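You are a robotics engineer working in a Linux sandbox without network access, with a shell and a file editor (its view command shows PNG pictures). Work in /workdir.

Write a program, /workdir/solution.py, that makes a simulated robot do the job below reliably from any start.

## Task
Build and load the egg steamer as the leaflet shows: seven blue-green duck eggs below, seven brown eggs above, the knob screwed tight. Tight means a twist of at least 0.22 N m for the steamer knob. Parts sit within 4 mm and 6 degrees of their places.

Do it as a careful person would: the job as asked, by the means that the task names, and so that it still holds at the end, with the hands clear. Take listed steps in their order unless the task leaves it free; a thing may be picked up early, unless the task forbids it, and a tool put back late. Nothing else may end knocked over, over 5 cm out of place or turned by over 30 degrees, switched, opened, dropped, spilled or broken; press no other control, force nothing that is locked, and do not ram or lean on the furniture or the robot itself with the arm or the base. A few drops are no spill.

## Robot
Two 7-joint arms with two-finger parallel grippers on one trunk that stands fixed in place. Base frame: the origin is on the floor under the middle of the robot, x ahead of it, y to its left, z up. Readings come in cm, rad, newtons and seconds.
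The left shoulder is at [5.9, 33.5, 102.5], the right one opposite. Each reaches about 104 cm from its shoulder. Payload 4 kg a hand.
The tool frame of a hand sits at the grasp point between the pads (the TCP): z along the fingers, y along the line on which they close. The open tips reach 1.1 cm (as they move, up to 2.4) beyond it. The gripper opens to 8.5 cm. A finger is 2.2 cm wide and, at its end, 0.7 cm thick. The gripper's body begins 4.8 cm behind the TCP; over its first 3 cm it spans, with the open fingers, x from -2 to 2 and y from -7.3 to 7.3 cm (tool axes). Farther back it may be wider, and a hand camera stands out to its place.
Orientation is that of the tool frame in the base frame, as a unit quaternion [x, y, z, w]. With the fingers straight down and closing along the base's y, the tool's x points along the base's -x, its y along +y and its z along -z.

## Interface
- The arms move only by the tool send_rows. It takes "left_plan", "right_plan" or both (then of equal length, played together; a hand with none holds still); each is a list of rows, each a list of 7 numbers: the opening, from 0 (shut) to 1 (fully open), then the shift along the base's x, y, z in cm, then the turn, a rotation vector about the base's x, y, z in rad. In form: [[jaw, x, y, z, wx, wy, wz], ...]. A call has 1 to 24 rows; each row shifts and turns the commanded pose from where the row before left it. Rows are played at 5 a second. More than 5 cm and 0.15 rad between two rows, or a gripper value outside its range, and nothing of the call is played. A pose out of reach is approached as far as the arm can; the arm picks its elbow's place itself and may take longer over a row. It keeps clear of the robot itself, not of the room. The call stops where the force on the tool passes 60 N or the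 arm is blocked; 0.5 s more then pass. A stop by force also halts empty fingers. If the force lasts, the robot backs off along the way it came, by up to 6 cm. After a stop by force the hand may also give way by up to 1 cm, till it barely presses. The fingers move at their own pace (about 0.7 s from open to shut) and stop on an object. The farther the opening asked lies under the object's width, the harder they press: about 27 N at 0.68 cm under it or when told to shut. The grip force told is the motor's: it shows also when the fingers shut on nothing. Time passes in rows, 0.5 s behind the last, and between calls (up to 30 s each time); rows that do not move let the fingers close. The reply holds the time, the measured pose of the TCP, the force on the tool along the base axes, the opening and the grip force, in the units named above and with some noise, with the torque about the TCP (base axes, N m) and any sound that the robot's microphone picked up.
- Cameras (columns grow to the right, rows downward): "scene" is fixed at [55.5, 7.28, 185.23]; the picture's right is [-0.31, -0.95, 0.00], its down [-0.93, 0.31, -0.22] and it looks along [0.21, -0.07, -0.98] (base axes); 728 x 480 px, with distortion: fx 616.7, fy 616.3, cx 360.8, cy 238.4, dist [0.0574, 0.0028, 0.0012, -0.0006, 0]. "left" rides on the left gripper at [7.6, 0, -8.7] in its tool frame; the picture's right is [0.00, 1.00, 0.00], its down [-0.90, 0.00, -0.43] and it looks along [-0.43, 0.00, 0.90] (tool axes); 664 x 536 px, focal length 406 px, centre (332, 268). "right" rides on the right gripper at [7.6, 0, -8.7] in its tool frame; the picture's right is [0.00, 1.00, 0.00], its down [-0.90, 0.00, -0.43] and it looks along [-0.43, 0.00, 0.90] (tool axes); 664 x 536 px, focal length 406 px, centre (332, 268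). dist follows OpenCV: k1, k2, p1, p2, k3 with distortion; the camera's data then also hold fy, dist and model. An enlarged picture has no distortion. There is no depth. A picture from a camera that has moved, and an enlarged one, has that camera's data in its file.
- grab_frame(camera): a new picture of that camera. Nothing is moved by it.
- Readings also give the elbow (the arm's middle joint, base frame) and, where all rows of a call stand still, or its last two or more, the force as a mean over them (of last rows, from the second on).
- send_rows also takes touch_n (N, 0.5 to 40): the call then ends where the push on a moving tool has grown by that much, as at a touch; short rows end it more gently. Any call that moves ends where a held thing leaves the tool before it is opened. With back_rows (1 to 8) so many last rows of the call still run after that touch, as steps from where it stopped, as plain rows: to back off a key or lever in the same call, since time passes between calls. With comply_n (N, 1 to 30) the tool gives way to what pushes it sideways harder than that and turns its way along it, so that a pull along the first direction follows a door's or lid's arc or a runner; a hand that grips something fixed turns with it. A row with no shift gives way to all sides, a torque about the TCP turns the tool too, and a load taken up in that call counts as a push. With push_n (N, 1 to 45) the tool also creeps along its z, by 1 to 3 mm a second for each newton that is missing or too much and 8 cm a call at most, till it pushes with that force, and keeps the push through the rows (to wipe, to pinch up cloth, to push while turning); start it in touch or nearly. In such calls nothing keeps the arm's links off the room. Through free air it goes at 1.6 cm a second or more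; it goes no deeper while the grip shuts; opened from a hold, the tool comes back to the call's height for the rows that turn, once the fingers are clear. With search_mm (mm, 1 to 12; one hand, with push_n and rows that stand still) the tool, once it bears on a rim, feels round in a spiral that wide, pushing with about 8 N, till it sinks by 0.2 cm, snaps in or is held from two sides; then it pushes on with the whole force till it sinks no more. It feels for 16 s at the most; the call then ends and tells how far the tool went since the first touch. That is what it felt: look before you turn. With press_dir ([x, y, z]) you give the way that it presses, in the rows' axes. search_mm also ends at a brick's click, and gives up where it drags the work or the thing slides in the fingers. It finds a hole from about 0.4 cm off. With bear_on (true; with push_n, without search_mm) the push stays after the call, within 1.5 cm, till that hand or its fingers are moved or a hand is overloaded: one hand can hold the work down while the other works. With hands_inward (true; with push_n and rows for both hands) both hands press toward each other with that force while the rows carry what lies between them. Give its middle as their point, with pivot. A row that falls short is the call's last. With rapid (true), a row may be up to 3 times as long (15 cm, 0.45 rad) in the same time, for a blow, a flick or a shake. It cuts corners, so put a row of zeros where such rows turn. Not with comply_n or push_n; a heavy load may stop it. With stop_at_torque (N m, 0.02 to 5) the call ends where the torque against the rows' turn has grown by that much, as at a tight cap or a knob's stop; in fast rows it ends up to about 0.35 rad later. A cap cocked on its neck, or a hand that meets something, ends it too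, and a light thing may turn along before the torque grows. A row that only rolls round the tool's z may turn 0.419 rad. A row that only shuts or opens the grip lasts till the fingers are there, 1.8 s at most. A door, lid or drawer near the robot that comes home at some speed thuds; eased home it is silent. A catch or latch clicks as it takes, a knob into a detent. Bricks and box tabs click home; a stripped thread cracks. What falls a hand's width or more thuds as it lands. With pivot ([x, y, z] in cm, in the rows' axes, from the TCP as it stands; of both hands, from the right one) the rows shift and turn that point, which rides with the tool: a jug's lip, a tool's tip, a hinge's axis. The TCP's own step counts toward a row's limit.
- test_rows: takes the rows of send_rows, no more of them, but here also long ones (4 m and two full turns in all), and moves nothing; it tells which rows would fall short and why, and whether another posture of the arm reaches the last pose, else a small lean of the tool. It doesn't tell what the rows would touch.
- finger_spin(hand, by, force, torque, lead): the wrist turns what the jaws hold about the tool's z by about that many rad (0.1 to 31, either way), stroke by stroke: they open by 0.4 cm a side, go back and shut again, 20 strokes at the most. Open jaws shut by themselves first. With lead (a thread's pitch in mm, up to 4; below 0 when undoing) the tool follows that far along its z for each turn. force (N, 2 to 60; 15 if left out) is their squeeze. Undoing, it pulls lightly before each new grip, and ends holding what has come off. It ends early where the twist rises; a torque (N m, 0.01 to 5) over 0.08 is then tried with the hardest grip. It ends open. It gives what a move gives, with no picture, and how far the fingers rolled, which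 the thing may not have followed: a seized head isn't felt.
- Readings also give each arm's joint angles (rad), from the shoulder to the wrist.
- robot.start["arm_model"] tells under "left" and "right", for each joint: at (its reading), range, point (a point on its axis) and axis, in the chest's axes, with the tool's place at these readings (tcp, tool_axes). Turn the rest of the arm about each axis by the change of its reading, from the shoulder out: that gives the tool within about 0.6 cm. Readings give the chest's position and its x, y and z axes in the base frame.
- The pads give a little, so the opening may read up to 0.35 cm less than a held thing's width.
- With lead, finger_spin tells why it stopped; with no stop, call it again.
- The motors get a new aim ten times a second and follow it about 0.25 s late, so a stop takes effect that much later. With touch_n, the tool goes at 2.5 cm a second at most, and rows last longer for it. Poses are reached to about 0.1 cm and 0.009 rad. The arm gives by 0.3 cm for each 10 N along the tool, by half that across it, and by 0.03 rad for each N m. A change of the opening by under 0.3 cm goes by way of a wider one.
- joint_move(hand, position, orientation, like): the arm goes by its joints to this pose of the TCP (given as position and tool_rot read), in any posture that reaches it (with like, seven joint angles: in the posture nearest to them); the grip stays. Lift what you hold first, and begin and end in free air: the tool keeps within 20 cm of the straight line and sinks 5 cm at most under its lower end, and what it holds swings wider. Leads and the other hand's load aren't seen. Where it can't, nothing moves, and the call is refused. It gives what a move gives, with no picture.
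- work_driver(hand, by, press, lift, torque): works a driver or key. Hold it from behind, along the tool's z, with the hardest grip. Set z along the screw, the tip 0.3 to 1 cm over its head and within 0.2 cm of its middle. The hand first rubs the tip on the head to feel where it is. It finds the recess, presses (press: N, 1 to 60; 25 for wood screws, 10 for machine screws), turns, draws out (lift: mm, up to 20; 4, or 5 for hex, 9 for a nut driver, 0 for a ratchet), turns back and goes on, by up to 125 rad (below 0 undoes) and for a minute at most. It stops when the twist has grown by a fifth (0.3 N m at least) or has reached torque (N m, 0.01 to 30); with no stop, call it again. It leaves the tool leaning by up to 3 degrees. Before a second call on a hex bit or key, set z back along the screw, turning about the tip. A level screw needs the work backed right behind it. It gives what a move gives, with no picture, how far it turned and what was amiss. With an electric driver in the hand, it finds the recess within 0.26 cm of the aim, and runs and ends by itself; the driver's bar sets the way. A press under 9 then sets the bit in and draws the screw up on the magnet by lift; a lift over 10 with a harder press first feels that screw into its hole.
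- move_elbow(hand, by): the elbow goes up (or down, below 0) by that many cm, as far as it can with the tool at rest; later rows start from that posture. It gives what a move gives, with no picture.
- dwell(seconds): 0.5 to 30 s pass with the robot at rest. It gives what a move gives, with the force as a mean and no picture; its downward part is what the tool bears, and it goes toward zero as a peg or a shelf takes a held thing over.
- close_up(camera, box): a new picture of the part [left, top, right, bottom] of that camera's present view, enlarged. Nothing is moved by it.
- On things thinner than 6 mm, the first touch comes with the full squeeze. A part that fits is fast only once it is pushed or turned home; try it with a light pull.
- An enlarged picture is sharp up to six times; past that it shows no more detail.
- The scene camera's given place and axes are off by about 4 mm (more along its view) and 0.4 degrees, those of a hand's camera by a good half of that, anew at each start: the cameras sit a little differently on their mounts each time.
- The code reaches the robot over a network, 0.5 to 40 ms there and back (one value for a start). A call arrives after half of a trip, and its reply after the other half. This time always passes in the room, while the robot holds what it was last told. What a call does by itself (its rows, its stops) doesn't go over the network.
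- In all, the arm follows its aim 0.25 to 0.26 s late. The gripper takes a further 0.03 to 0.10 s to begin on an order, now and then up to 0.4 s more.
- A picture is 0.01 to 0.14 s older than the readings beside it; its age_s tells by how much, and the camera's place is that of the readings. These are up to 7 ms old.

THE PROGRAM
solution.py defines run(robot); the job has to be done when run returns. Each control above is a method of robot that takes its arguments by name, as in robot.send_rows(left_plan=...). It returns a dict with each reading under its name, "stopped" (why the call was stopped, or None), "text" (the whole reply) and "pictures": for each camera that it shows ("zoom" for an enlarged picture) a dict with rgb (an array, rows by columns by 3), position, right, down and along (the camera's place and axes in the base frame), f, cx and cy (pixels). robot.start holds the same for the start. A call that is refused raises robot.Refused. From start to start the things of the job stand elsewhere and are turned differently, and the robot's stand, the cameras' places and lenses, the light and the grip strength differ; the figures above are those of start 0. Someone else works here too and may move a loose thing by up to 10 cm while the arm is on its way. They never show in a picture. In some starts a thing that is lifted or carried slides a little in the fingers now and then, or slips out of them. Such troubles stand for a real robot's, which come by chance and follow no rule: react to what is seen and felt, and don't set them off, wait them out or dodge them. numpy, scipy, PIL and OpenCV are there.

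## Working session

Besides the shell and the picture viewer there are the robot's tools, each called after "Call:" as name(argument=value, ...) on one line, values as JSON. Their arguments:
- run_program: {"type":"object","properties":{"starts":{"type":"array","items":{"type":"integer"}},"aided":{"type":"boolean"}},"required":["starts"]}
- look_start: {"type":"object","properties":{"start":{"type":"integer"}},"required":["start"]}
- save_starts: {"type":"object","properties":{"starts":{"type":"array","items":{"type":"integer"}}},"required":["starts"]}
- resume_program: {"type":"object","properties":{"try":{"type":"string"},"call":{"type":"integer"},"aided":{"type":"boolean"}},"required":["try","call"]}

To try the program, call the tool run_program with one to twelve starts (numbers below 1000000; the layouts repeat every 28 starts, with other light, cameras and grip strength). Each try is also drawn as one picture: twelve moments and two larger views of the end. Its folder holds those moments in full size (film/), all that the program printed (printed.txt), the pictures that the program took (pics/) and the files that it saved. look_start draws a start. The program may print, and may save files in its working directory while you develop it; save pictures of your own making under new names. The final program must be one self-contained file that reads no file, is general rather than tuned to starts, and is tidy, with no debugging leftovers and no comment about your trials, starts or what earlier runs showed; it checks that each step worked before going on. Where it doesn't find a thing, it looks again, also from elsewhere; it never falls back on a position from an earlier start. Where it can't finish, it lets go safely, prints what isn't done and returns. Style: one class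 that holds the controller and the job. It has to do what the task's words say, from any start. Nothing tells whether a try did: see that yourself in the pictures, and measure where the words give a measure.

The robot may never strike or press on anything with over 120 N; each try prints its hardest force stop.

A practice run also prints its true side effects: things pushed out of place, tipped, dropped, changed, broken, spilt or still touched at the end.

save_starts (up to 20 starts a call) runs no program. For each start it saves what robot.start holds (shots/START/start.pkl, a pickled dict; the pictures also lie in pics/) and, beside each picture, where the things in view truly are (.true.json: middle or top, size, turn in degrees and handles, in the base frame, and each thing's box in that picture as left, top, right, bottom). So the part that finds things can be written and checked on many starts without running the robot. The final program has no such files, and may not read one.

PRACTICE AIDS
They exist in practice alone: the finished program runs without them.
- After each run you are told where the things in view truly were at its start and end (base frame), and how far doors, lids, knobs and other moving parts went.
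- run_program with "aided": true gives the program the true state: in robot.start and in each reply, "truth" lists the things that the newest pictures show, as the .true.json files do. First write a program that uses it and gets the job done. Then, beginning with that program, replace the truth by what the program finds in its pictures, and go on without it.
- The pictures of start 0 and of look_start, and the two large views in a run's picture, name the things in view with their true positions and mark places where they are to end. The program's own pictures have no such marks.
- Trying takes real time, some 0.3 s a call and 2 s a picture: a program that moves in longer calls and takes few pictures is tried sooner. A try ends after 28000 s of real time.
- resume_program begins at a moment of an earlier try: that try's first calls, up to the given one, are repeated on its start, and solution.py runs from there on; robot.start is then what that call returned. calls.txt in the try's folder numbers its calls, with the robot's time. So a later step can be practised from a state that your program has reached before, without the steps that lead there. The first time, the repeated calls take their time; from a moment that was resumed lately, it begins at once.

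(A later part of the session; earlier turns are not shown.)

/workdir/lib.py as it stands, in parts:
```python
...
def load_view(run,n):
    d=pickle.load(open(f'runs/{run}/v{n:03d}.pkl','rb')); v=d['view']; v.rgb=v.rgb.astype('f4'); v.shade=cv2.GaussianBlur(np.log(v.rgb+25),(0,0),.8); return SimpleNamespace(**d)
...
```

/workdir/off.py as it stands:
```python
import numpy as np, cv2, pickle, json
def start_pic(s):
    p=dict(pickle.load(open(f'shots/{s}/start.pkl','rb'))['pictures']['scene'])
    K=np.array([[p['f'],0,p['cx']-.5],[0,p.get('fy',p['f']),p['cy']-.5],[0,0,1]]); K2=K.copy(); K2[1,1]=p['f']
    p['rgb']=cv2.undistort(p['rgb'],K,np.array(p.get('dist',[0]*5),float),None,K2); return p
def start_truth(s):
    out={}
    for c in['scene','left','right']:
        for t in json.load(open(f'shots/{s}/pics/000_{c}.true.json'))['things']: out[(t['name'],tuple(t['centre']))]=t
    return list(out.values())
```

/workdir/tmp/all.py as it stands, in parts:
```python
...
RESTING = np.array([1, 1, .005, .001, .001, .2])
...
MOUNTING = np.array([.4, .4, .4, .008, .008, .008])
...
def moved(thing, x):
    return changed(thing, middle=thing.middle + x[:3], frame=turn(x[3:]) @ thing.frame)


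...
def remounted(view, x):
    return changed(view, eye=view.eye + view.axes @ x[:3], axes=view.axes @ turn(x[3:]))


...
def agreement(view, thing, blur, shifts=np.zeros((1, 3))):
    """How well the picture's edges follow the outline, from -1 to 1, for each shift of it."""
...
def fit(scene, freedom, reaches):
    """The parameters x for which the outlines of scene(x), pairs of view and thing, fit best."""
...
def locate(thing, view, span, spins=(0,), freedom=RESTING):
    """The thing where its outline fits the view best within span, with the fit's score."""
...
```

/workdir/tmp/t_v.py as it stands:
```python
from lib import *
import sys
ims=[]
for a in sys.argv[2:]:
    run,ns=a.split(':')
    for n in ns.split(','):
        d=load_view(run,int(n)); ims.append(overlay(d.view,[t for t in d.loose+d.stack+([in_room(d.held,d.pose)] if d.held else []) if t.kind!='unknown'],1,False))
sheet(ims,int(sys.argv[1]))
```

```bash
cd /workdir && for s in 30 31 33; do grep "speck\|NO WAY" runs/017_start$s/log.txt | sed "s/[(')]//g; s/  */ /g" | cut -c1-110 | head -9; echo; done; ./py tmp/t_v.py 3 017_start30:2,3,4,5,6,7
```

```text
 NO WAY right [ 38. -43. 98.] [ 0. -0. -0.]
 speck [64.75 5.75 76. ] [knob, 0.0, 75.9, 0.81, short spacer, 90.0, 74.9, 0.27, short spacer, 0.0, 75.9, 0.19
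 speck [ 58. -17.5 76. ] [sleeve, 0.0, 76.2, 0.92, short spacer, 90.0, 74.9, 0.59, long spacer, 0.0, 76.8, 0.4
 speck [68.25 13. 76. ] [long spacer, 0.0, 76.7, 0.71, sleeve, 0.0, 76.2, 0.5, short spacer, 90.0, 74.9, 0.37,
 speck [57.5 29. 76. ] [short spacer, 0.0, 75.1, 0.86, short spacer, 90.0, 74.9, 0.41, sleeve, 90.0, 75.1, 0.3
 speck [64.75 5.75 76. ] [knob, 0.0, 75.9, 0.76, short spacer, 90.0, 75.7, 0.32, short spacer, 90.0, 74.9, 0.2
 speck [ 58. -17.25 76. ] [sleeve, 0.0, 76.2, 0.92, short spacer, 90.0, 74.9, 0.6, long spacer, 0.0, 76.8, 0.4
 speck [57.5 29. 76. ] [short spacer, 0.0, 75.1, 0.89, long spacer, 90.0, 74.9, 0.4, sleeve, 90.0, 75.1, 0.36,
 speck [68.25 13. 76. ] [long spacer, 0.0, 76.7, 0.7, sleeve, 0.0, 76.2, 0.51, short spacer, 90.0, 74.9, 0.39,

 speck [69.25 0.75 76. ] [sleeve, 0.0, 76.2, 0.9, short spacer, 90.0, 74.9, 0.67, long spacer, 0.0, 76.8, 0.48
 speck [53.5 -5.25 76. ] [knob, 0.0, 75.1, 0.81, short spacer, 90.0, 74.9, 0.32, short spacer, 0.0, 75.1, 0.23
 speck [59.25 -6.25 76. ] [long spacer, 0.0, 77.5, 0.82, sleeve, 0.0, 77.0, 0.63, sleeve, 90.0, 75.9, 0.35, lo
 speck [ 55. -11. 76.] [short spacer, 0.0, 75.1, 0.88, short spacer, 90.0, 74.9, 0.3, long spacer, 0.0, 76.7, 
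 speck [53.5 -5.25 76. ] [knob, 0.0, 75.1, 0.76, short spacer, 90.0, 74.9, 0.29, short spacer, 0.0, 75.1, 0.25
 speck [69.25 0.75 76. ] [sleeve, 0.0, 76.2, 0.89, long spacer, 0.0, 76.8, 0.55, short spacer, 90.0, 74.9, 0.5
 speck [59.25 -6.25 76. ] [long spacer, 0.0, 77.5, 0.78, sleeve, 0.0, 77.0, 0.5, short spacer, 90.0, 75.7, 0.3
 speck [ 55. -11. 76.] [short spacer, 0.0, 75.1, 0.86, short spacer, 90.0, 74.9, 0.34, sleeve, 90.0, 75.1, 0.3
 speck [69.25 0.75 76. ] [sleeve, 0.0, 76.2, 0.88, short spacer, 90.0, 74.9, 0.63, long spacer, 0.0, 76.8, 0.4

 speck [66. 9.5 76. ] [knob, 0.0, 75.1, 0.85, sleeve, 90.0, 75.1, 0.35, short spacer, 90.0, 74.9, 0.31, short 
 speck [61. 10. 76.] [long spacer, 0.0, 77.6, 0.81, sleeve, 0.0, 77.0, 0.58, sleeve, 90.0, 75.9, 0.38, long sp
 speck [57.25 17. 76. ] [sleeve, 0.0, 76.2, 0.94, short spacer, 90.0, 74.9, 0.66, long spacer, 0.0, 76.8, 0.5,
 speck [66.75 1. 76. ] [short spacer, 0.0, 75.1, 0.87, sleeve, 90.0, 75.1, 0.33, short spacer, 90.0, 74.9, 0.3
 speck [66. 9.5 76. ] [knob, 0.0, 75.1, 0.86, sleeve, 90.0, 75.1, 0.36, short spacer, 90.0, 74.9, 0.32, short 
 speck [61. 10. 76.] [long spacer, 0.0, 77.6, 0.79, sleeve, 0.0, 77.0, 0.6, sleeve, 90.0, 75.9, 0.38, long spa
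 speck [57.25 17. 76. ] [sleeve, 0.0, 76.2, 0.93, sleeve, 90.0, 75.1, 0.52, long spacer, 0.0, 76.8, 0.51, shor
 speck [66.75 1. 76. ] [short spacer, 0.0, 75.1, 0.88, short spacer, 90.0, 74.9, 0.34, sleeve, 90.0, 75.1, 0.3
 speck [66. 9.5 76. ] [knob, 0.0, 75.1, 0.85, sleeve, 90.0, 75.1, 0.34, short spacer, 90.0, 74.9, 0.29, short 
```

View /workdir/tmp/m1.png

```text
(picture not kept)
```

```bash
cd /workdir && grep -n "survey(" src/f_job.py && cat > tmp/t_c2.py <<'E'
from lib import *
for run,ns in (('017_start30',(2,3,4)),('017_start30',(5,6,7)),('017_start29',(2,3,4)),('017_start29',(5,6,7)),('017_start31',(2,3,4)),('017_start31',(5,6,7)),('017_start33',(2,3,4)),('017_start33',(5,6,7))):
    ds=[load_view(run,n) for n in ns]; views=[d.view for d in ds]
    plate=min([t for t in ds[0].loose if t.kind=='plate'],key=lambda t:np.linalg.norm(t.middle-views[1].eye))
    rough=locate(plate,views[1],2.5,(-3,0,3))
    x=fit(lambda x:[(remounted(v,x[:6]),moved(rough,x[6:])) for v in views],np.r_[MOUNTING,RESTING],[.9,.6,.4,.25,.15,.1,.1])
    print(run,ns,x[:3],np.degrees(x[3:6]),moved(rough,x[6:]).middle,[round(float(agreement(remounted(v,x[:6]),moved(rough,x[6:]),.05)[0]),2) for v in views])
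E
./py tmp/t_c2.py; grep -n "view\|speck\|TROUBLE" runs/017_start29/log.txt | sed -n '18,36p' | cut -c1-90; sed -n 54,66p runs/017_start30/log.txt | cut -c1-170
```

```text
303:            self.survey(['plate'])
307:            self.survey(GRIPS)
017_start30 (2, 3, 4) [-0.24  0.19 -0.41] [ 0.03 -0.15  0.05] [84.62 32.22 75.  ] [0.98, 0.97, 0.98]
017_start30 (5, 6, 7) [-0.29 -0.08  0.44] [ 0.21  0.09 -0.09] [100.33 -21.89  75.  ] [0.97, 0.43, 0.97]
017_start29 (2, 3, 4) [0.02 0.01 0.25] [-0.04  0.26 -0.28] [81.18 41.54 75.  ] [0.97, 0.96, 0.98]
017_start29 (5, 6, 7) [-0.04 -0.17  0.42] [-0.07 -0.01  0.  ] [ 87.56 -28.83  75.  ] [0.98, 0.94, 0.97]
017_start31 (2, 3, 4) [-0.13  0.05  0.27] [-0.24 -0.12  0.16] [82.86 29.62 75.  ] [0.97, 0.97, 0.98]
017_start31 (5, 6, 7) [ 0.11 -0.03 -0.26] [0.24 0.13 0.37] [ 77.78 -29.17  75.  ] [0.98, 0.94, 0.98]
017_start33 (2, 3, 4) [ 0.07  0.13 -0.14] [ 0.    0.01 -0.16] [82.94 36.24 75.  ] [0.98, 0.98, 0.98]
017_start33 (5, 6, 7) [-0.14 -0.08 -0.19] [0.05 0.22 0.17] [ 95.19 -26.23  75.  ] [0.98, 0.97, 0.98]
117:  view 14
121:  view 15
124:  view 16
127:  view 17
130:  view 18
133:  view 19
136:  view 20
137:TROUBLE RuntimeError: not found: tightening last fit hen egg [ 61.48 -21.67  77.45] 0.
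142:  view 21
161:  view 22
162:    speck [ 72.5  -16.25  76.  ] [('knob', 0.0, 75.1, 0.77), ('short spacer', 90.0, 74
165:  view 23
166:    speck [54.75  5.5  76.  ] [('sleeve', 90.0, 75.1, 0.88), ('long spacer', 90.0, 74.
169:  view 24
170:    speck [71.75 19.75 76.  ] [('short spacer', 0.0, 75.1, 0.82), ('short spacer', 90.
173:  view 25
174:    speck [83.25 -8.75 76.  ] [('long spacer', 90.0, 74.9, 0.25), ('sleeve', 90.0, 75.
177:  view 26
180:  view 27
  t=33.1 send_ l n=13 [37.94 42.95 97.96] [-0.  0. -0.] F[0.3, -0.6, 0.6] T[0.0, 0.03, -0.01] w8.53 g0.1 q[-0.1  0.1  0.3  1.9 -0.   1.1  0.4]  
  t=37.6 send_ r n=17 [ 93.69 -26.86  92.34] [-44.  24.  26.] F[0.7, -0.6, 0.7] T[0.0, 0.01, 0.02] w8.52 g0.0 q[ 0.1  1.2  0.2  0.4 -0.3  0.9 -0.7]  
  t=37.6 close_up right
  view 5
  t=40.9 send_ r n=10 [ 87.75 -23.53  89.13] [ 7. 58.  0.] F[1.1, -0.1, -0.6] T[-0.01, -0.04, -0.05] w8.52 g0.0 q[ 0.1  0.9  0.   1.4  0.1 -0.2 -0.1]  
  t=40.9 close_up right
  view 6
  t=43.9 send_ r n=9 [ 92.49 -19.23  92.17] [ 57.  24. -26.] F[-0.1, -0.8, 0.0] T[-0.01, 0.03, -0.04] w8.52 g0.1 q[ 0.1  1.2 -0.3  0.5  0.4  0.9  0.6]  
  t=43.9 close_up right
  view 7
TROUBLE RuntimeError: the plate moved while it was looked at last fit plate [ 99.99 -21.95  75.  ] 0.93 ['do_job', 'do_step', 'calibrate']
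  t=45.6 send_ r n=1 [ 92.5  -19.26  92.19] [ 57.  24. -26.] F[-0.2, -0.2, 0.1] T[0.01, -0.01, 0.01] w8.52 g0.1 q[ 0.1  1.2 -0.3  0.5  0.4  0.9  0.6]  
  t=47.4 send_ r n=6 [ 90.16 -19.64  95.4 ] [ 57.  24. -26.] F[0.3, -0.6, 0.4] T[-0.02, -0.04, -0.03] w8.52 g0.0 q[ 0.1  1.1 -0.3  0.6  0.4  0.9  0.6]  
```

```bash
cd /workdir && ls && wc -l src/* && cat mk && cat res && cat lg && ls runs | tail -30
```

```text
e1.py
e2.py
e3.py
e4.py
e5.py
ed.py
lg
lib.py
lib0.py
meas.py
mech.py
mk
mont.py
off.py
pics
py
res
runs
shots
solution.py
src
start0
t1.py
tmp
vis0.py
vis1.py
  335 src/a_geometry.py
  241 src/b_vision.py
  125 src/c_survey.py
  151 src/d_motion.py
  185 src/e_looking.py
  337 src/f_job.py
  105 src/z_dev.py
 1479 total
#!/bin/bash
cd /workdir; cat src/[a-w]_*.py src/z_dev.py "$@" > solution.py; python3 -c "import solution"; date
#!/bin/bash
# res state.pkl [python statements] : build solution.py that resumes from that state
cd /workdir; python3 - "$@" <<'P' > tmp/resume.py
import sys,base64,zlib
print('RESUME =',base64.b64encode(zlib.compress(open(sys.argv[1],'rb').read())))
for a in sys.argv[2:]: print(a)
P
./mk tmp/resume.py
#!/bin/bash
# lg run step_regex [sed range] : compact log of a step
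grep -v "^    S .*egg" /workdir/runs/$1/log.txt | awk -v p="^STEP $2" '/^STEP/{on=($0~p)} on' | sed "s/send_ //; s/'stopped in row \([0-9]*\)[^]]*/STOP \1/; s/ g[0-9.]* / /; s/  */ /g; s/[{}']//g" | grep -v "close_up\|^ T " | cut -c1-190 | sed -n "${3:-1,60}p"
006_start0
007_start0
008_start0
009_start0
010_start0
011_start0
012_start0
013_start0
013_start1
013_start2
013_start3
013_start4
013_start5
013_start6
014_start1
014_start11
014_start4
014_start8
015_start0
015_start1
015_start11
015_start4
016_start0
016_start1
016_start11
016_start4
017_start29
017_start30
017_start31
017_start33
```

```bash
cd /workdir && cat src/a_geometry.py src/b_vision.py src/c_survey.py
```

```text
"""Builds and loads the egg steamer with two arms.

Lengths are in cm and angles in degrees, unless a name says otherwise. A pose is a pair
(position, rotation matrix). A thing has a middle and a frame whose z is its axis.
"""
from contextlib import suppress
from itertools import product
from types import SimpleNamespace

import cv2
import numpy as np
from scipy.spatial.transform import Rotation

STEPS = ('short spacer', 'plate', *['duck egg'] * 7, 'long spacer', 'plate', *['hen egg'] * 7,
         'sleeve', 'knob', 'tightening')
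SIDES = {'left': 1, 'right': -1}
UP = np.array([0., 0., 1.])
UPRIGHT = np.eye(3)

# Radius and height of the round things; half length, half width and height of the flat ones.
ROUND = {'foot': (10.25, 1.4), 'rod': (.39, 18.25), 'plate': (9.81, 2.),
         'short spacer': (.94, 2.2), 'long spacer': (.94, 5.5), 'sleeve': (1.08, 4.45),
         'knob': (1.77, 2.3), 'duck egg': (2.34, 6.), 'hen egg': (2.17, 5.6),
         'unknown': (2., 6.3)}
FLAT = {'red tray': (12.6, 6., 2.4), 'blue tray': (12.6, 6., 2.4), 'board': (10.5, 2.5, .8)}
SMALL_PARTS = ('short spacer', 'long spacer', 'sleeve', 'knob')
TABLE_HEIGHT = 74.
FOOT_FLOOR = .8
PLATE_THICKNESS, HUB_RADIUS, HOLE_RADIUS, HOLE_CIRCLE, HOLE_ANGLE = .25, 1.29, 1.88, 6.8, 360 / 7
HOLE_PLAY = 2.5
THREAD_PITCH = .125
# N m: the most that a freely running knob resists with, and what counts as tight.
RUNNING_TORQUE, TIGHT_TORQUE = .13, .22
# Height of an egg's middle over the table when it is in its tray, and over a plate that bears it.
EGG_IN_TRAY = {'duck egg': 3.83, 'hen egg': 3.45}
EGG_IN_PLATE = {'duck egg': 1.49, 'hen egg': 1.08}
EGG_WAIST = .35

# Colours as log(green / red) and log(green / blue): the table's, and the others' less the table's.
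TABLE_COLOUR = (.2, .2)
COLOURS = {'table': (0, 0), 'grey': (-.2, -.12), 'duck egg': (-.07, -.1), 'brown': (-.58, .32),
           'red tray': (-.88, .07), 'blue tray': (.03, -.52)}
EGG_COLOUR = {'duck egg': 'duck egg', 'hen egg': 'brown'}
SPECK_HEIGHT = TABLE_HEIGHT + 2
MAP_STEP = .25
MAP = np.stack(np.meshgrid(np.arange(42, 116, MAP_STEP), np.arange(-68, 68, MAP_STEP),
                           indexing='ij'), -1)

# How freely a fit may shift a thing along x, y, z (cm) and turn it about them (rad).
RESTING = np.array([1, 1, .005, .001, .001, .2])
ROCKING = np.array([1, 1, .03, .04, .04, .2])
IN_HAND = np.array([.15, .15, .25, .03, .03, .03])
MOUNTING = np.array([.4, .4, .4, .008, .008, .008])

WRIST_BACK, UPPER_ARM, FOREARM = 31., 42.1, 31.4
EASY_JOINTS = [0, .25, 0, 1.75, 0, 1, 0]
PARKED = {hand: np.array([38., 43 * side, 98]) for hand, side in SIDES.items()}
OPEN = 8.5
HOVER = 6.


# For each kind: the angles between the fingers and its axis that suit it, the best first; how
# far the pads may reach past its axis; and how far under its width the jaws are told to shut.
GRIPS = {'short spacer': ((52, 60, 68), (1.2, .8), .8), 'long spacer': ((52, 60, 42, 68), (1.2, .8), .8),
         'sleeve': ((52, 60, 42, 68, 30), (1.2, .8), .8), 'plate': ((52,), (1.4,), .8),
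         'knob': ((45, 55, 32), (1.7, 1.2), 1.), 'duck egg': ((35,), (1.5, 1.25, 1.), .5),
         'hen egg': ((35,), (1.6, 1.25), .5)}


# ---------------------------------------------------------------- geometry

def unit(v):
    return v / np.maximum(np.linalg.norm(v, axis=-1, keepdims=True), 1e-9)


def turn(vector):
    return Rotation.from_rotvec(vector).as_matrix()


def turn_between(start, end):
    return Rotation.from_matrix(end @ start.T).as_rotvec()


def spin(angle):
    return turn(np.radians(angle) * UP)


def heading(angle):
    return np.array([np.cos(np.radians(angle)), np.sin(np.radians(angle)), 0.])


def bearing(v):
    return np.degrees(np.arctan2(v[1], v[0]))


def wrap(angle, period=360.):
    return (angle + period / 2) % period - period / 2


def apart(a, b):
    """Level distance between two points."""
    return np.hypot(a[0] - b[0], a[1] - b[1])


def tool_frame(azimuth, tilt, roll=0.):
    """Fingers leaning by tilt from straight down towards azimuth, with the camera on top."""
    return Rotation.from_euler('ZYX', [azimuth, -tilt, 180 + roll], degrees=True).as_matrix()


def tool_angles(rotation):
    return Rotation.from_matrix(rotation * [1, -1, -1]).as_euler('ZYX', degrees=True) * [1, -1, 1]


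def backed(pose, distance):
    return pose[0] - distance * pose[1][:, 2], pose[1]


def raised(pose, height):
    return pose[0] + height * UP, pose[1]


def swung(pose, pivot, angle):
    return pivot + spin(angle) @ (pose[0] - pivot), spin(angle) @ pose[1]


def arch(start, end, lift, pull, wound):
    """Poses from start to end on a way that bulges up by lift and towards the robot by pull.

    wound is roughly the azimuth at the start, counted on past a half turn.
    """
    first, last = tool_angles(start[1]), tool_angles(end[1])
    first[0] = wound + wrap(first[0] - wound)
    return [(start[0] + share * (end[0] - start[0]) + bulge * np.array([-pull, 0, lift]),
             tool_frame(*(first + share * (last - first))))
            for phase in np.linspace(0, np.pi, 25)[1:]
            for share, bulge in [((1 - np.cos(phase)) / 2, np.sin(phase))]]


def paced(path, step):
    """Poses along a path, at most step apart and closer together at both of its ends."""
    legs = [(b[0] - a[0], turn_between(a[1], b[1])) for a, b in zip(path, path[1:])]
    marks = np.cumsum([0] + [max(np.linalg.norm(shift) / step, 1e-6,
                                 np.linalg.norm(rotation) / min(.14, .07 * step))
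                             for shift, rotation in legs])
    pace = np.zeros(0)
    while pace.sum() < marks[-1]:
        k = np.arange(len(pace) + 1)
        pace = np.minimum(np.minimum(.5 + k / 2, .15 * 2. ** k[::-1]), 1)
    poses = []
    for place in np.interp(np.cumsum(pace) / pace.sum(), marks / marks[-1], range(len(path))):
        k = min(int(place), len(legs) - 1)
        poses.append((path[k][0] + (place - k) * legs[k][0],
                      turn((place - k) * legs[k][1]) @ path[k][1]))
    return poses


def strain(shoulder, pose):
    """Near 0 for a pose that is easy for the arm, 1 and more for one at its limits."""
    arm = backed(pose, WRIST_BACK)[0] - shoulder
    length = np.linalg.norm(arm)
    cosine = (FOREARM ** 2 + length ** 2 - UPPER_ARM ** 2) / (2 * FOREARM * length)
    forearm = turn(np.arccos(np.clip(cosine, -1, 1)) * unit(np.cross(UP, arm))) @ unit(arm)
    bend = np.degrees(np.arccos(np.clip(forearm @ pose[1][:, 2], -1, 1)))
    twist = min(abs(tool_angles(pose[1])[0] - bearing(arm)), 190)
    return max(((length - 50) / 22.5) ** 6, (bend / 108) ** 4, (twist / 200) ** 2)


# ---------------------------------------------------------------- things

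def make_thing(kind, middle, frame=UPRIGHT):
    size = ROUND.get(kind) or FLAT[kind]
    return SimpleNamespace(kind=kind, middle=np.array(middle, float), frame=frame,
                           radius=size[0], height=size[-1], eggs={}, score=0.)


def changed(original, **changes):
    return SimpleNamespace(**{**vars(original), **changes})


def moved(thing, x):
    return changed(thing, middle=thing.middle + x[:3], frame=turn(x[3:]) @ thing.frame)


def along(thing, height):
    """The point of a thing's axis at that height over its middle."""
    return thing.middle + height * thing.frame[:, 2]


def bottom(thing):
    return along(thing, -thing.height / 2)[2]


def top(thing):
    return along(thing, thing.height / 2)[2]


def flipped(thing):
    return changed(thing, frame=thing.frame * [1, -1, -1])


def is_lying(thing):
    return abs(thing.frame[2, 2]) < .7


def hole(plate, index):
    return (along(plate, PLATE_THICKNESS - plate.height / 2)
            + HOLE_CIRCLE * plate.frame @ heading(index * HOLE_ANGLE))


def egg_in(plate, index, kind):
    middle = hole(plate, index) + EGG_IN_PLATE[kind] * plate.frame[:, 2]
    return make_thing(kind, middle, plate.frame)


def eggs_of(plate):
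    return [egg_in(plate, index, kind) for index, kind in plate.eggs.items()]


def solids(thing):
    """A thing as cylinders and boxes: (middle, half sizes, rounding of the edges)."""
    half = thing.height / 2
    if thing.kind == 'plate':
        return [(along(thing, PLATE_THICKNESS / 2 - half), (thing.radius, PLATE_THICKNESS / 2), 0),
                (thing.middle, (HUB_RADIUS, half), 0)]
    if thing.kind == 'foot':
        rim = [(thing.middle + 9.9 * heading(a), (.5, half), 0) for a in range(90, 271, 15)]
        return [(along(thing, FOOT_FLOOR / 2 - half), (thing.radius, FOOT_FLOOR / 2), 0), *rim]
    if thing.kind in FLAT:
        pegs = [(along(thing, .95) + x * thing.frame[:, 0], (.35, .55), 0)
                for x in (-7.5, -2.5, 2.5, 7.5) if thing.kind == 'board']
        return [(thing.middle, (*FLAT[thing.kind][:2], half), 0), *pegs]
    return [(thing.middle, (thing.radius, half), thing.radius if thing.kind in EGG_IN_TRAY else 0)]


def gaps(balls, thing):
    """Distance of each ball (x, y, z, radius) from a thing."""
    result = np.inf
    for middle, sizes, rounding in solids(thing):
        local = np.abs((balls[..., :3] - middle) @ thing.frame)
        if len(sizes) == 2:
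            local = np.stack([np.hypot(local[..., 0], local[..., 1]), local[..., 2]], -1)
        beyond = local - sizes + rounding
        result = np.minimum(result, np.linalg.norm(np.maximum(beyond, 0), axis=-1)
                            + np.minimum(beyond.max(-1), 0) - rounding)
    return result - balls[..., 3]


def chain(start, end, radius, count):
    return np.c_[np.linspace(start, end, count), np.full(count, radius)]


def balls_of(thing):
    """Balls (x, y, z, radius) that roughly fill a thing."""
    if thing.radius > 9:
        radius = thing.height / 2 if thing.kind in FLAT else .7
        spots = np.array([[x, y, radius - thing.height / 2]
                          for x, y in product(np.arange(-12, 12.1, 1.2), repeat=2)])
        balls = np.c_[thing.middle + spots @ thing.frame.T, np.full(len(spots), radius)]
        if thing.kind in FLAT:
            return balls[(np.abs(spots) < np.array(FLAT[thing.kind]) - [.5, .5, 0]).all(1)]
        return balls[np.hypot(*spots.T[:2]) < thing.radius - .4]
    span = max(thing.height / 2 - thing.radius, 0)
    return chain(along(thing, -span), along(thing, span), thing.radius,
                 2 + int(2 * span / thing.radius))


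def finger_tip(width):
    return np.sqrt(5.7 ** 2 - (width / 2 - .5) ** 2) - 3.3


def hand_balls(width):
    """Balls that cover the gripper, its camera and the wrist, in the tool frame."""
    y, z = width / 2, finger_tip(width)
    links = [((y + .35, z - .35), (y + .35, z - 3.4), .38, 6, (-.75, 0, .75)),
             ((y + .9, z - 1.05), (y + .9, z - 3.75), .42, 5, (-.35, .35)),
             ((1.3, -7.9), (y + .8, z - 4.3), .7, 6, (-1.3, 0, 1.3)),
             ((y + 1.7, z - 4.6), (y + 2.6, z - 5.1), .8, 2, (-.7, .7)),
             ((y + 2.6, z - 5.1), (6.3, -7.8), .9, 4, (-.6, .6)),
             ((5.2, -8.4), (4, -8.6), 1.2, 2, (0,)),
             ((0, -6.9), (2, -8.6), 2.2, 2, (0,)),
             ((.5, -9.8), (.5, -11.3), 1.9, 2, (-3.9,)),
             ((0, -15.5), (2.5, -15.5), 2.4, 2, (6,))]
    return np.vstack([chain((x, side * a[0], a[1]), (x, side * b[0], b[1]), radius, count)
                      for a, b, radius, count, xs in links for x in xs for side in (1, -1)]
                     + [chain((0, 0, -17), (0, 0, -WRIST_BACK), 5, 5),
                        [[0, 0, -13.5, 4.3], [8.2, 0, -10, 2.1], [5.5, 0, -12, .9]]])


def at_poses(balls, poses):
    """Balls given in the tool frame, at each of the poses."""
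    return np.vstack([np.c_[p + balls[:, :3] @ r.T, balls[:, 3]] for p, r in poses])


def grip_width(thing):
    return 2 * (HUB_RADIUS if thing.kind == 'plate' else thing.radius)


def gripped(thing, tilt, depth):
    """The thing in the tool frame, held with its axis at tilt to the fingers.

    The pads' leading corners reach past its axis by depth, and their lower corners stay
    above whatever it will come to rest on.
    """
    sine, cosine = np.sin(np.radians(tilt)), np.cos(np.radians(tilt))
    axis, forward = np.array([sine, 0, -cosine]), np.array([cosine, 0, sine])
    slant = np.clip(depth * (cosine ** 2 - sine ** 2) / max(2 * sine * cosine, .01), -1, .9)
    if thing.kind in EGG_IN_TRAY:
        level = thing.height / 2 + EGG_WAIST
        slant = min(slant, EGG_WAIST + EGG_IN_PLATE[thing.kind] - .3 - 2.2 * sine)
    else:
        floor = PLATE_THICKNESS + .05 if thing.kind == 'plate' else 0
        level = max(thing.height - 1.2, floor + .25 + 2.2 * sine + slant)
    pinch = [1.1, 0, finger_tip(grip_width(thing))] - depth * forward + slant * axis
    return changed(thing, middle=pinch - (level - thing.height / 2) * axis,
                   frame=np.c_[forward, np.cross(axis, forward), axis])


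def holding_pose(hold, middle, forward, axis=UP):
    """The tool's pose that brings a held thing to middle and axis, leaning towards forward."""
    own_axis = hold.frame[:, 2]
    own_forward = unit(np.cross(own_axis, [0, 1, 0]))
    forward = unit(forward - (forward @ axis) * axis)
    rotation = (np.c_[forward, np.cross(axis, forward), axis]
                @ np.c_[own_forward, np.cross(own_axis, own_forward), own_axis].T)
    return middle - rotation @ hold.middle, rotation


def in_room(hold, pose):
    return changed(hold, middle=pose[0] + pose[1] @ hold.middle, frame=pose[1] @ hold.frame)


def in_tool(thing, pose):
    return changed(thing, middle=(thing.middle - pose[0]) @ pose[1], frame=pose[1].T @ thing.frame)


# ---------------------------------------------------------------- outlines
# An outline is an array of points, each with its tangent and a flag for being in sight.

def circle(middle, axis, radius, eye, count, facing=(-2, 2)):
    """facing bounds the cosine between a visible point's radius and the way to the eye."""
    near = unit(eye - middle - ((eye - middle) @ axis) * axis + [1e-6, 2e-6, 0])
    angle = np.linspace(0, 2 * np.pi, count, endpoint=False)[:, None]
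    spoke = np.cos(angle) * near + np.sin(angle) * np.cross(axis, near)
    seen = (facing[0] < np.cos(angle)) & (np.cos(angle) < facing[1])
    return np.hstack([middle + radius * spoke, np.cross(axis, spoke), seen])


def flanks(thing, radius, low, high, eye, count, seen=True):
    axis = thing.frame[:, 2]
    across = eye - thing.middle - ((eye - thing.middle) @ axis) * axis
    near, cosine = unit(across), min(radius / (np.linalg.norm(across) + 1e-9), 1)
    side = np.sqrt(1 - cosine ** 2) * np.cross(axis, near)
    spine = np.linspace(along(thing, low), along(thing, high), count + 2)[1:-1]
    points = np.vstack([spine + radius * (cosine * near + sign * side) for sign in (1, -1)])
    return np.c_[points, np.tile([*axis, seen and cosine < .8], (2 * count, 1))]


def drum(thing, radius, low, high, eye, top_radius=None, bore=None):
    """Outline of a cylinder, with the mouth of its bore."""
    axis = thing.frame[:, 2]
    across = np.linalg.norm(np.cross(eye - thing.middle, axis))
< truncated lines 362-386 >
...   rays = unit(points - eye)
        normals = unit(normals - (normals * rays).sum(1, keepdims=True) * rays)
    above_seat = (points - egg.middle)[:, 2] > (-egg.height if is_lying(egg) else -1)
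    return np.c_[points, np.cross(normals, rays), above_seat]


def outline(thing, eye):
    axis, half = thing.frame[:, 2], thing.height / 2
    if thing.kind in EGG_IN_TRAY:
        return egg_outline(thing, eye)
    if thing.kind in FLAT:
        corners = np.array([[1, 1, 0], [-1, 1, 0], [-1, -1, 0], [1, -1, 0]]) * FLAT[thing.kind]
        corners = along(thing, half) + corners @ thing.frame.T
        return np.vstack([np.c_[np.linspace(a, b, 18)[1:-1], np.tile([*unit(b - a), 1], (16, 1))]
                          for a, b in zip(corners, np.roll(corners, 1, 0))])
    if thing.kind == 'foot':
        return circle(along(thing, half), axis, thing.radius, eye, 90)
    if thing.kind == 'rod':
        return np.vstack([circle(along(thing, half - .1), axis, thing.radius, eye, 32, (-2, 0)),
                          circle(along(thing, half), axis, .28, eye, 12, (0, 2)),
                          flanks(thing, thing.radius, half - 3.5, half - .1, eye, 8)])
    if thing.kind == 'plate':
        across = np.linalg.norm(np.cross(eye - thing.middle, axis))
        rim = circle(along(thing, PLATE_THICKNESS - half), axis, thing.radius, eye, 90,
                     (-2, .25 + thing.radius / across))
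        return np.vstack([rim] + [egg_outline(egg, eye)[::2] for egg in eggs_of(thing)]
                         + [circle(hole(thing, k), axis, HOLE_RADIUS, eye, 30, (-.3, 2))
                            for k in range(7) if k not in thing.eggs])
    if thing.kind == 'knob':
        from_side = unit(eye - thing.middle) @ axis < .3
        return np.vstack([drum(thing, thing.radius, .5 - half, half - .28, eye, top_radius=1.68),
                          flanks(thing, 1., -half, .5 - half, eye, 3, from_side)])
    return drum(thing, thing.radius - .02, -half, half, eye, bore=.49)


# ---------------------------------------------------------------- pictures

def make_view(picture, blockers=np.zeros((0, 4))):
    axes = np.c_[picture['right'], picture['down'], picture['along']]
    rgb = picture['rgb'].astype('f4')
    return SimpleNamespace(
        rgb=rgb, shade=cv2.GaussianBlur(np.log(rgb + 25), (0, 0), .8), fields={},
        eye=np.array(picture['position'], float), axes=Rotation.from_matrix(axes).as_matrix(),
        focus=picture['f'], centre=np.array([picture['cx'], picture['cy']]) - .5,
        size=np.array(rgb.shape[1::-1]), blockers=blockers)


def carried(view, pose):
    """A view given in the tool frame, with the tool at that pose."""
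    return changed(view, eye=pose[0] + pose[1] @ view.eye, axes=pose[1] @ view.axes,
                   blockers=at_poses(view.blockers, [pose]))


def remounted(view, x):
    return changed(view, eye=view.eye + view.axes @ x[:3], axes=view.axes @ turn(x[3:]))


def project(view, points):
    local = (points - view.eye) @ view.axes
    return view.centre + view.focus * local[..., :2] / np.maximum(local[..., 2:], .5)


def at_height(view, points, height):
    """Where the lines of sight through the points pass that height."""
    return view.eye + (points - view.eye) * (height - view.eye[2]) / (points - view.eye)[..., 2:]


def laid(thing, view):
    """The thing lying on the table, on the line of sight through its middle."""
    return changed(thing, middle=at_height(view, thing.middle, TABLE_HEIGHT + thing.radius),
                   frame=turn([0, np.pi / 2, 0]))


def pixels_per_cm(view, point):
    return view.focus / max((point - view.eye) @ view.axes[:, 2], 1)


def hidden(eye, points, balls):
    """Which of the points have one of the balls between them and the eye."""
    middles = balls[:, :3] - eye
    distances = np.linalg.norm(middles, axis=1)
    ahead = unit(points - eye) @ middles.T
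    return ((distances ** 2 - ahead ** 2 < (balls[:, 3] + .08) ** 2) & (ahead > 0)
            & (ahead < np.linalg.norm(points - eye, axis=1)[:, None])
            & (distances > balls[:, 3] + 1)).any(1)


def in_sight(view, points):
    pixels = project(view, points)
    framed = ((pixels > 3) & (pixels < view.size - 4)).all(1)
    return framed & ~hidden(view.eye, points, view.blockers)


def sample(image, pixels):
    pixels = pixels.astype('f4')
    return cv2.remap(image, pixels[..., 0], pixels[..., 1], cv2.INTER_LINEAR,
                     borderMode=cv2.BORDER_REPLICATE)


def traced(view, thing):
    """A thing's outline in a view: its points, their pixels, tangents there and visibility."""
    line = outline(thing, view.eye)
    points = line[:, :3]
    pixels = project(view, points)
    tangents = unit(project(view, points + .01 * line[:, 3:6]) - pixels)
    seen = (line[:, 6] > 0) & in_sight(view, points)
    enough = seen.sum() > (.4 if thing.radius < 2 else .15) * line[:, 6].sum()
    return points, pixels, tangents, seen & enough


def edge_field(view, blur):
    """Per pixel, twice the direction of the edge as a complex number of length up to 1."""
    blur = round(max(blur, .8), 1)
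    if blur not in view.fields:
        smooth = cv2.GaussianBlur(view.shade, (0, 0), blur)
        slope = np.gradient(smooth, axis=1) + 1j * np.gradient(smooth, axis=0)
        weak = .04 / np.hypot(blur, .8)
        field = (slope ** 2).sum(2) / ((np.abs(slope) ** 2).sum(2) + weak ** 2)
        view.fields[blur] = np.pad(field[1:-1, 1:-1], 1)
    return view.fields[blur]


def agreement(view, thing, blur, shifts=np.zeros((1, 3))):
    """How well the picture's edges follow the outline, from -1 to 1, for each shift of it."""
    points, _, tangents, seen = traced(view, thing)
    if not seen.any():
        return np.zeros(len(shifts))
    field = edge_field(view, blur * pixels_per_cm(view, thing.middle))
    pixels = np.rint(np.clip(project(view, points[seen] + shifts[:, None]), 0, view.size - 1))
    found = field[pixels[..., 1].astype(int), pixels[..., 0].astype(int)]
    return -(found * (tangents[seen, 0] - 1j * tangents[seen, 1]) ** 2).real.mean(1)


def nearest_edges(view, thing, reach):
    """For each point of an outline: the edge beside it, its normal per cm, and a weight."""
    _, pixels, tangents, seen = traced(view, thing)
    normals = tangents[:, ::-1] * [1, -1]
    scale = pixels_per_cm(view, thing.middle)
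    reach = max(reach * scale, 1.5)
    steps = np.arange(-np.ceil(reach) - 2, np.ceil(reach) + 2.1, .5)
    across = pixels[:, None] + steps[:, None] * normals[:, None]
    profile = sum(sample(view.shade, across + k * tangents[:, None]) for k in (-1.5, 0, 1.5)) / 3
    slope = np.linalg.norm(profile[:, 2:] - profile[:, :-2], axis=2)
    before, here, after, steps = slope[:, :-2], slope[:, 1:-1], slope[:, 2:], steps[2:-2]
    merit = np.sqrt(here) * (here >= np.maximum(before, after)) * np.exp(-(steps / reach) ** 2 / 2)
    best = np.arange(len(merit)), merit.argmax(1)
    before, here, after = before[best], here[best], after[best]
    offset = steps[best[1]] + np.clip(
        (before - after) / np.minimum(before - 2 * here + after, -1e-9), -1, 1) / 4
    weights = seen * here ** 2 / (here ** 2 + .02 ** 2) * min(scale / 20, 1) ** 2
    return pixels + offset[:, None] * normals, normals / scale, weights


def fit(scene, freedom, reaches):
    """The parameters x for which the outlines of scene(x), pairs of view and thing, fit best."""
    x = np.zeros(len(freedom))
    for reach in reaches:
        edges, normals, weights = map(np.concatenate, zip(
            *(nearest_edges(view, thing, reach) for view, thing in scene(x))))

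        def misfit(trial):
            pixels = np.vstack([project(view, outline(thing, view.eye)[:, :3])
                                for view, thing in scene(trial)])
            return ((pixels - edges) * normals).sum(1)

        error = misfit(x)
        slopes = np.array([misfit(x + 1e-4 * e) - error for e in np.eye(len(x))]).T / 1e-4
        step = np.zeros(len(x))
        for _ in range(6):
            trust = weights / (1 + ((error + slopes @ step) / (reach / 3)) ** 2) / .08 ** 2
            step = -np.linalg.solve((slopes.T * trust) @ slopes + np.diag(freedom ** -2.),
                                    slopes.T @ (trust * error) + x / freedom ** 2)
        x += step
    return x


def locate(thing, view, span, spins=(0,), freedom=RESTING):
    """The thing where its outline fits the view best within span, with the fit's score."""
    step = max(span / 10, .07)
    grid = np.array([[x, y, 0] for x, y in product(np.arange(-span, span + .01, step), repeat=2)])
    turned = [changed(thing, frame=spin(angle) @ thing.frame) for angle in spins]
    scores = (np.array([agreement(view, trial, .8 * step, grid) for trial in turned])
              - .03 * np.linalg.norm(grid, axis=1) / span)
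    which, where = np.unravel_index(scores.argmax(), scores.shape)
    rough = changed(turned[which], middle=thing.middle + grid[where])
    found = moved(rough, fit(lambda x: [(view, moved(rough, x))], freedom,
                             [max(2.5 * step, .25), max(1.2 * step, .15), .1]))
    found.score = agreement(view, found, .035)[0]
    return found


# ---------------------------------------------------------------- searching a whole picture

def tints(view, points):
    """Colour (see COLOURS) and log brightness at each point of a grid or list of points."""
    image = cv2.GaussianBlur(np.log(view.rgb + 6), (0, 0), .7)
    red, green, blue = np.moveaxis(sample(image, np.atleast_3d(project(view, points).T).T), -1, 0)
    return np.stack([green - red, green - blue, green], -1)


def map_at(height):
    return np.dstack([MAP, np.full(MAP.shape[:2], height)])


def colour_masks(view, height):
    """For each of COLOURS, the cells of MAP that show it if taken to lie at that height."""
    points = map_at(height)
    seen = np.array([in_sight(view, row[::2]) for row in points[::2]]).repeat(2, 0).repeat(2, 1)
    tint, table = tints(view, points), np.r_[TABLE_COLOUR, 0]
    for tolerance in (.2, .1):
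        table = np.median(tint[seen & (np.hypot(*(tint - table).T[:2]).T < tolerance)], 0)
    tint -= table
    nearest = np.linalg.norm(tint[..., None, :2] - list(COLOURS.values()), axis=-1).argmin(-1)
    masks = {name: seen & (nearest == k) for k, name in enumerate(COLOURS)}
    masks['table'] &= tint[..., 2] > -.55
    masks['duck egg'] &= tint[..., 2] > .05
    masks['grey'] &= (tint[..., 2] > .05) | (tint[..., 2] < -.4)
    return masks


def depth_in(mask):
    """How far each cell of a mask over MAP lies from the mask's edge."""
    return MAP_STEP * cv2.distanceTransform(mask.astype('u1'), cv2.DIST_L2, 5)


def patches(mask):
    """The connected patches of a mask over MAP as lists of points, the largest first."""
    count, labels = cv2.connectedComponents(mask.astype('u1'))
    return sorted((MAP[labels == k] for k in range(1, count)), key=len, reverse=True)


def covered(points):
    """The cells of MAP inside the convex hull of the points."""
    cells = np.rint((points[:, :2] - MAP[0, 0]) / MAP_STEP).astype('i4')[:, ::-1]
    return cv2.fillConvexPoly(np.zeros(MAP.shape[:2], 'u1'), cv2.convexHull(cells.copy()), 1) > 0


def peaks(values, points, least, spacing):
    """The points of the highest values, no two of them nearer than spacing."""
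    values, points, found = values.flatten(), points.reshape(-1, 3), []
    while values.max() > least and len(found) < 20:
        found.append(points[values.argmax()])
        values[np.linalg.norm(points - found[-1], axis=1) < spacing] = least
    return found


def find_discs(view, disc):
    """All places where a foot or a plate like this one shows, the best first."""
    middle = at_height(view, view.eye + view.axes[:, 2], disc.middle[2])
    rim = changed(disc, kind='foot', middle=middle)
    if disc.kind == 'plate':
        rim.height = 2 * PLATE_THICKNESS - disc.height
    grid = map_at(middle[2])[::3, ::3]
    bare = changed(view, blockers=view.blockers[:0])
    scores = np.array([agreement(bare, rim, .5, row - middle) for row in grid])
    spins = range(-24, 25, 6) if disc.kind == 'plate' else (0,)
    found = [locate(changed(disc, middle=point), view, 1.5, spins)
             for point in peaks(scores, grid, .35, 6)[:6]]
    return sorted((thing for thing in found if thing.score > .6), key=lambda thing: -thing.score)


def find_flat(view, kind, mask):
    """The tray or board that the largest patch of the mask belongs to, as a list of one or none."""
    for patch in patches(mask)[:1]:
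        middle, sides, angle = cv2.minAreaRect(patch.astype('f4'))
        if max(sides) > FLAT[kind][0]:
            rough = make_thing(kind, (*middle, TABLE_HEIGHT + FLAT[kind][2] / 2),
                               spin(angle + 90 * (sides[1] > sides[0])))
            return [locate(rough, view, 2, (0, -3, 3))]
    return []


def find_eggs(view, kind, mask, trays):
    """The eggs that show in the mask: standing in a tray, or else lying on the table."""
    eggs = []
    for point in peaks(depth_in(mask), map_at(TABLE_HEIGHT + EGG_IN_TRAY[kind]), 1.1, 3.5):
        egg = make_thing(kind, point)
        if any(gaps(np.r_[point, 0], tray) < 2.5 for tray in trays):
            eggs.append(locate(egg, view, 1))
        else:
            eggs.append(locate(laid(egg, view), view, 1.5, range(0, 360, 30)))
    return [egg for egg in eggs if egg.score > .72]


def find_specks(view, masks, known):
    """The points where something small, grey or black shows that isn't among the known things."""
    free = depth_in(~covered(MAP[depth_in(masks['table']) > 2])) < 1.6
    for patch in patches(masks['grey'] & free):
        if len(patch) * MAP_STEP ** 2 > 330:
            free &= ~covered(patch)
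    for thing in known:
        if thing.kind != 'board':
            shadow = covered(at_height(view, outline(thing, view.eye)[:, :3], SPECK_HEIGHT))
            free &= depth_in(~shadow) > .3
    share = cv2.GaussianBlur((masks['grey'] & free).astype('f4'), (0, 0), .6 / MAP_STEP)
    return peaks(share, map_at(SPECK_HEIGHT), .17, 1.9)


def readings_of(view, point, boards):
    """What a speck near a point may be: each kind of small part, standing or lying."""
    found = []
    for kind, floor in product(SMALL_PARTS, [0] + [board.height for board in boards]):
        radius, height = ROUND[kind]
        guesses = [(make_thing(kind, (*point[:2], TABLE_HEIGHT + floor + height / 2)), (0,))]
        if kind != 'knob':
            guesses.append((make_thing(kind, (*point[:2], TABLE_HEIGHT + floor + radius),
                                       turn([0, np.pi / 2, 0])), range(0, 180, 10)))
        for guess, spins in guesses:
            part = locate(guess, view, 2.4, spins)
            beside = min([gaps(np.r_[part.middle[:2], board.middle[2], 0], board)
                          for board in boards], default=9)
            if (beside < .3) if floor else (beside > .5):
                found.append(part)
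    return found
```

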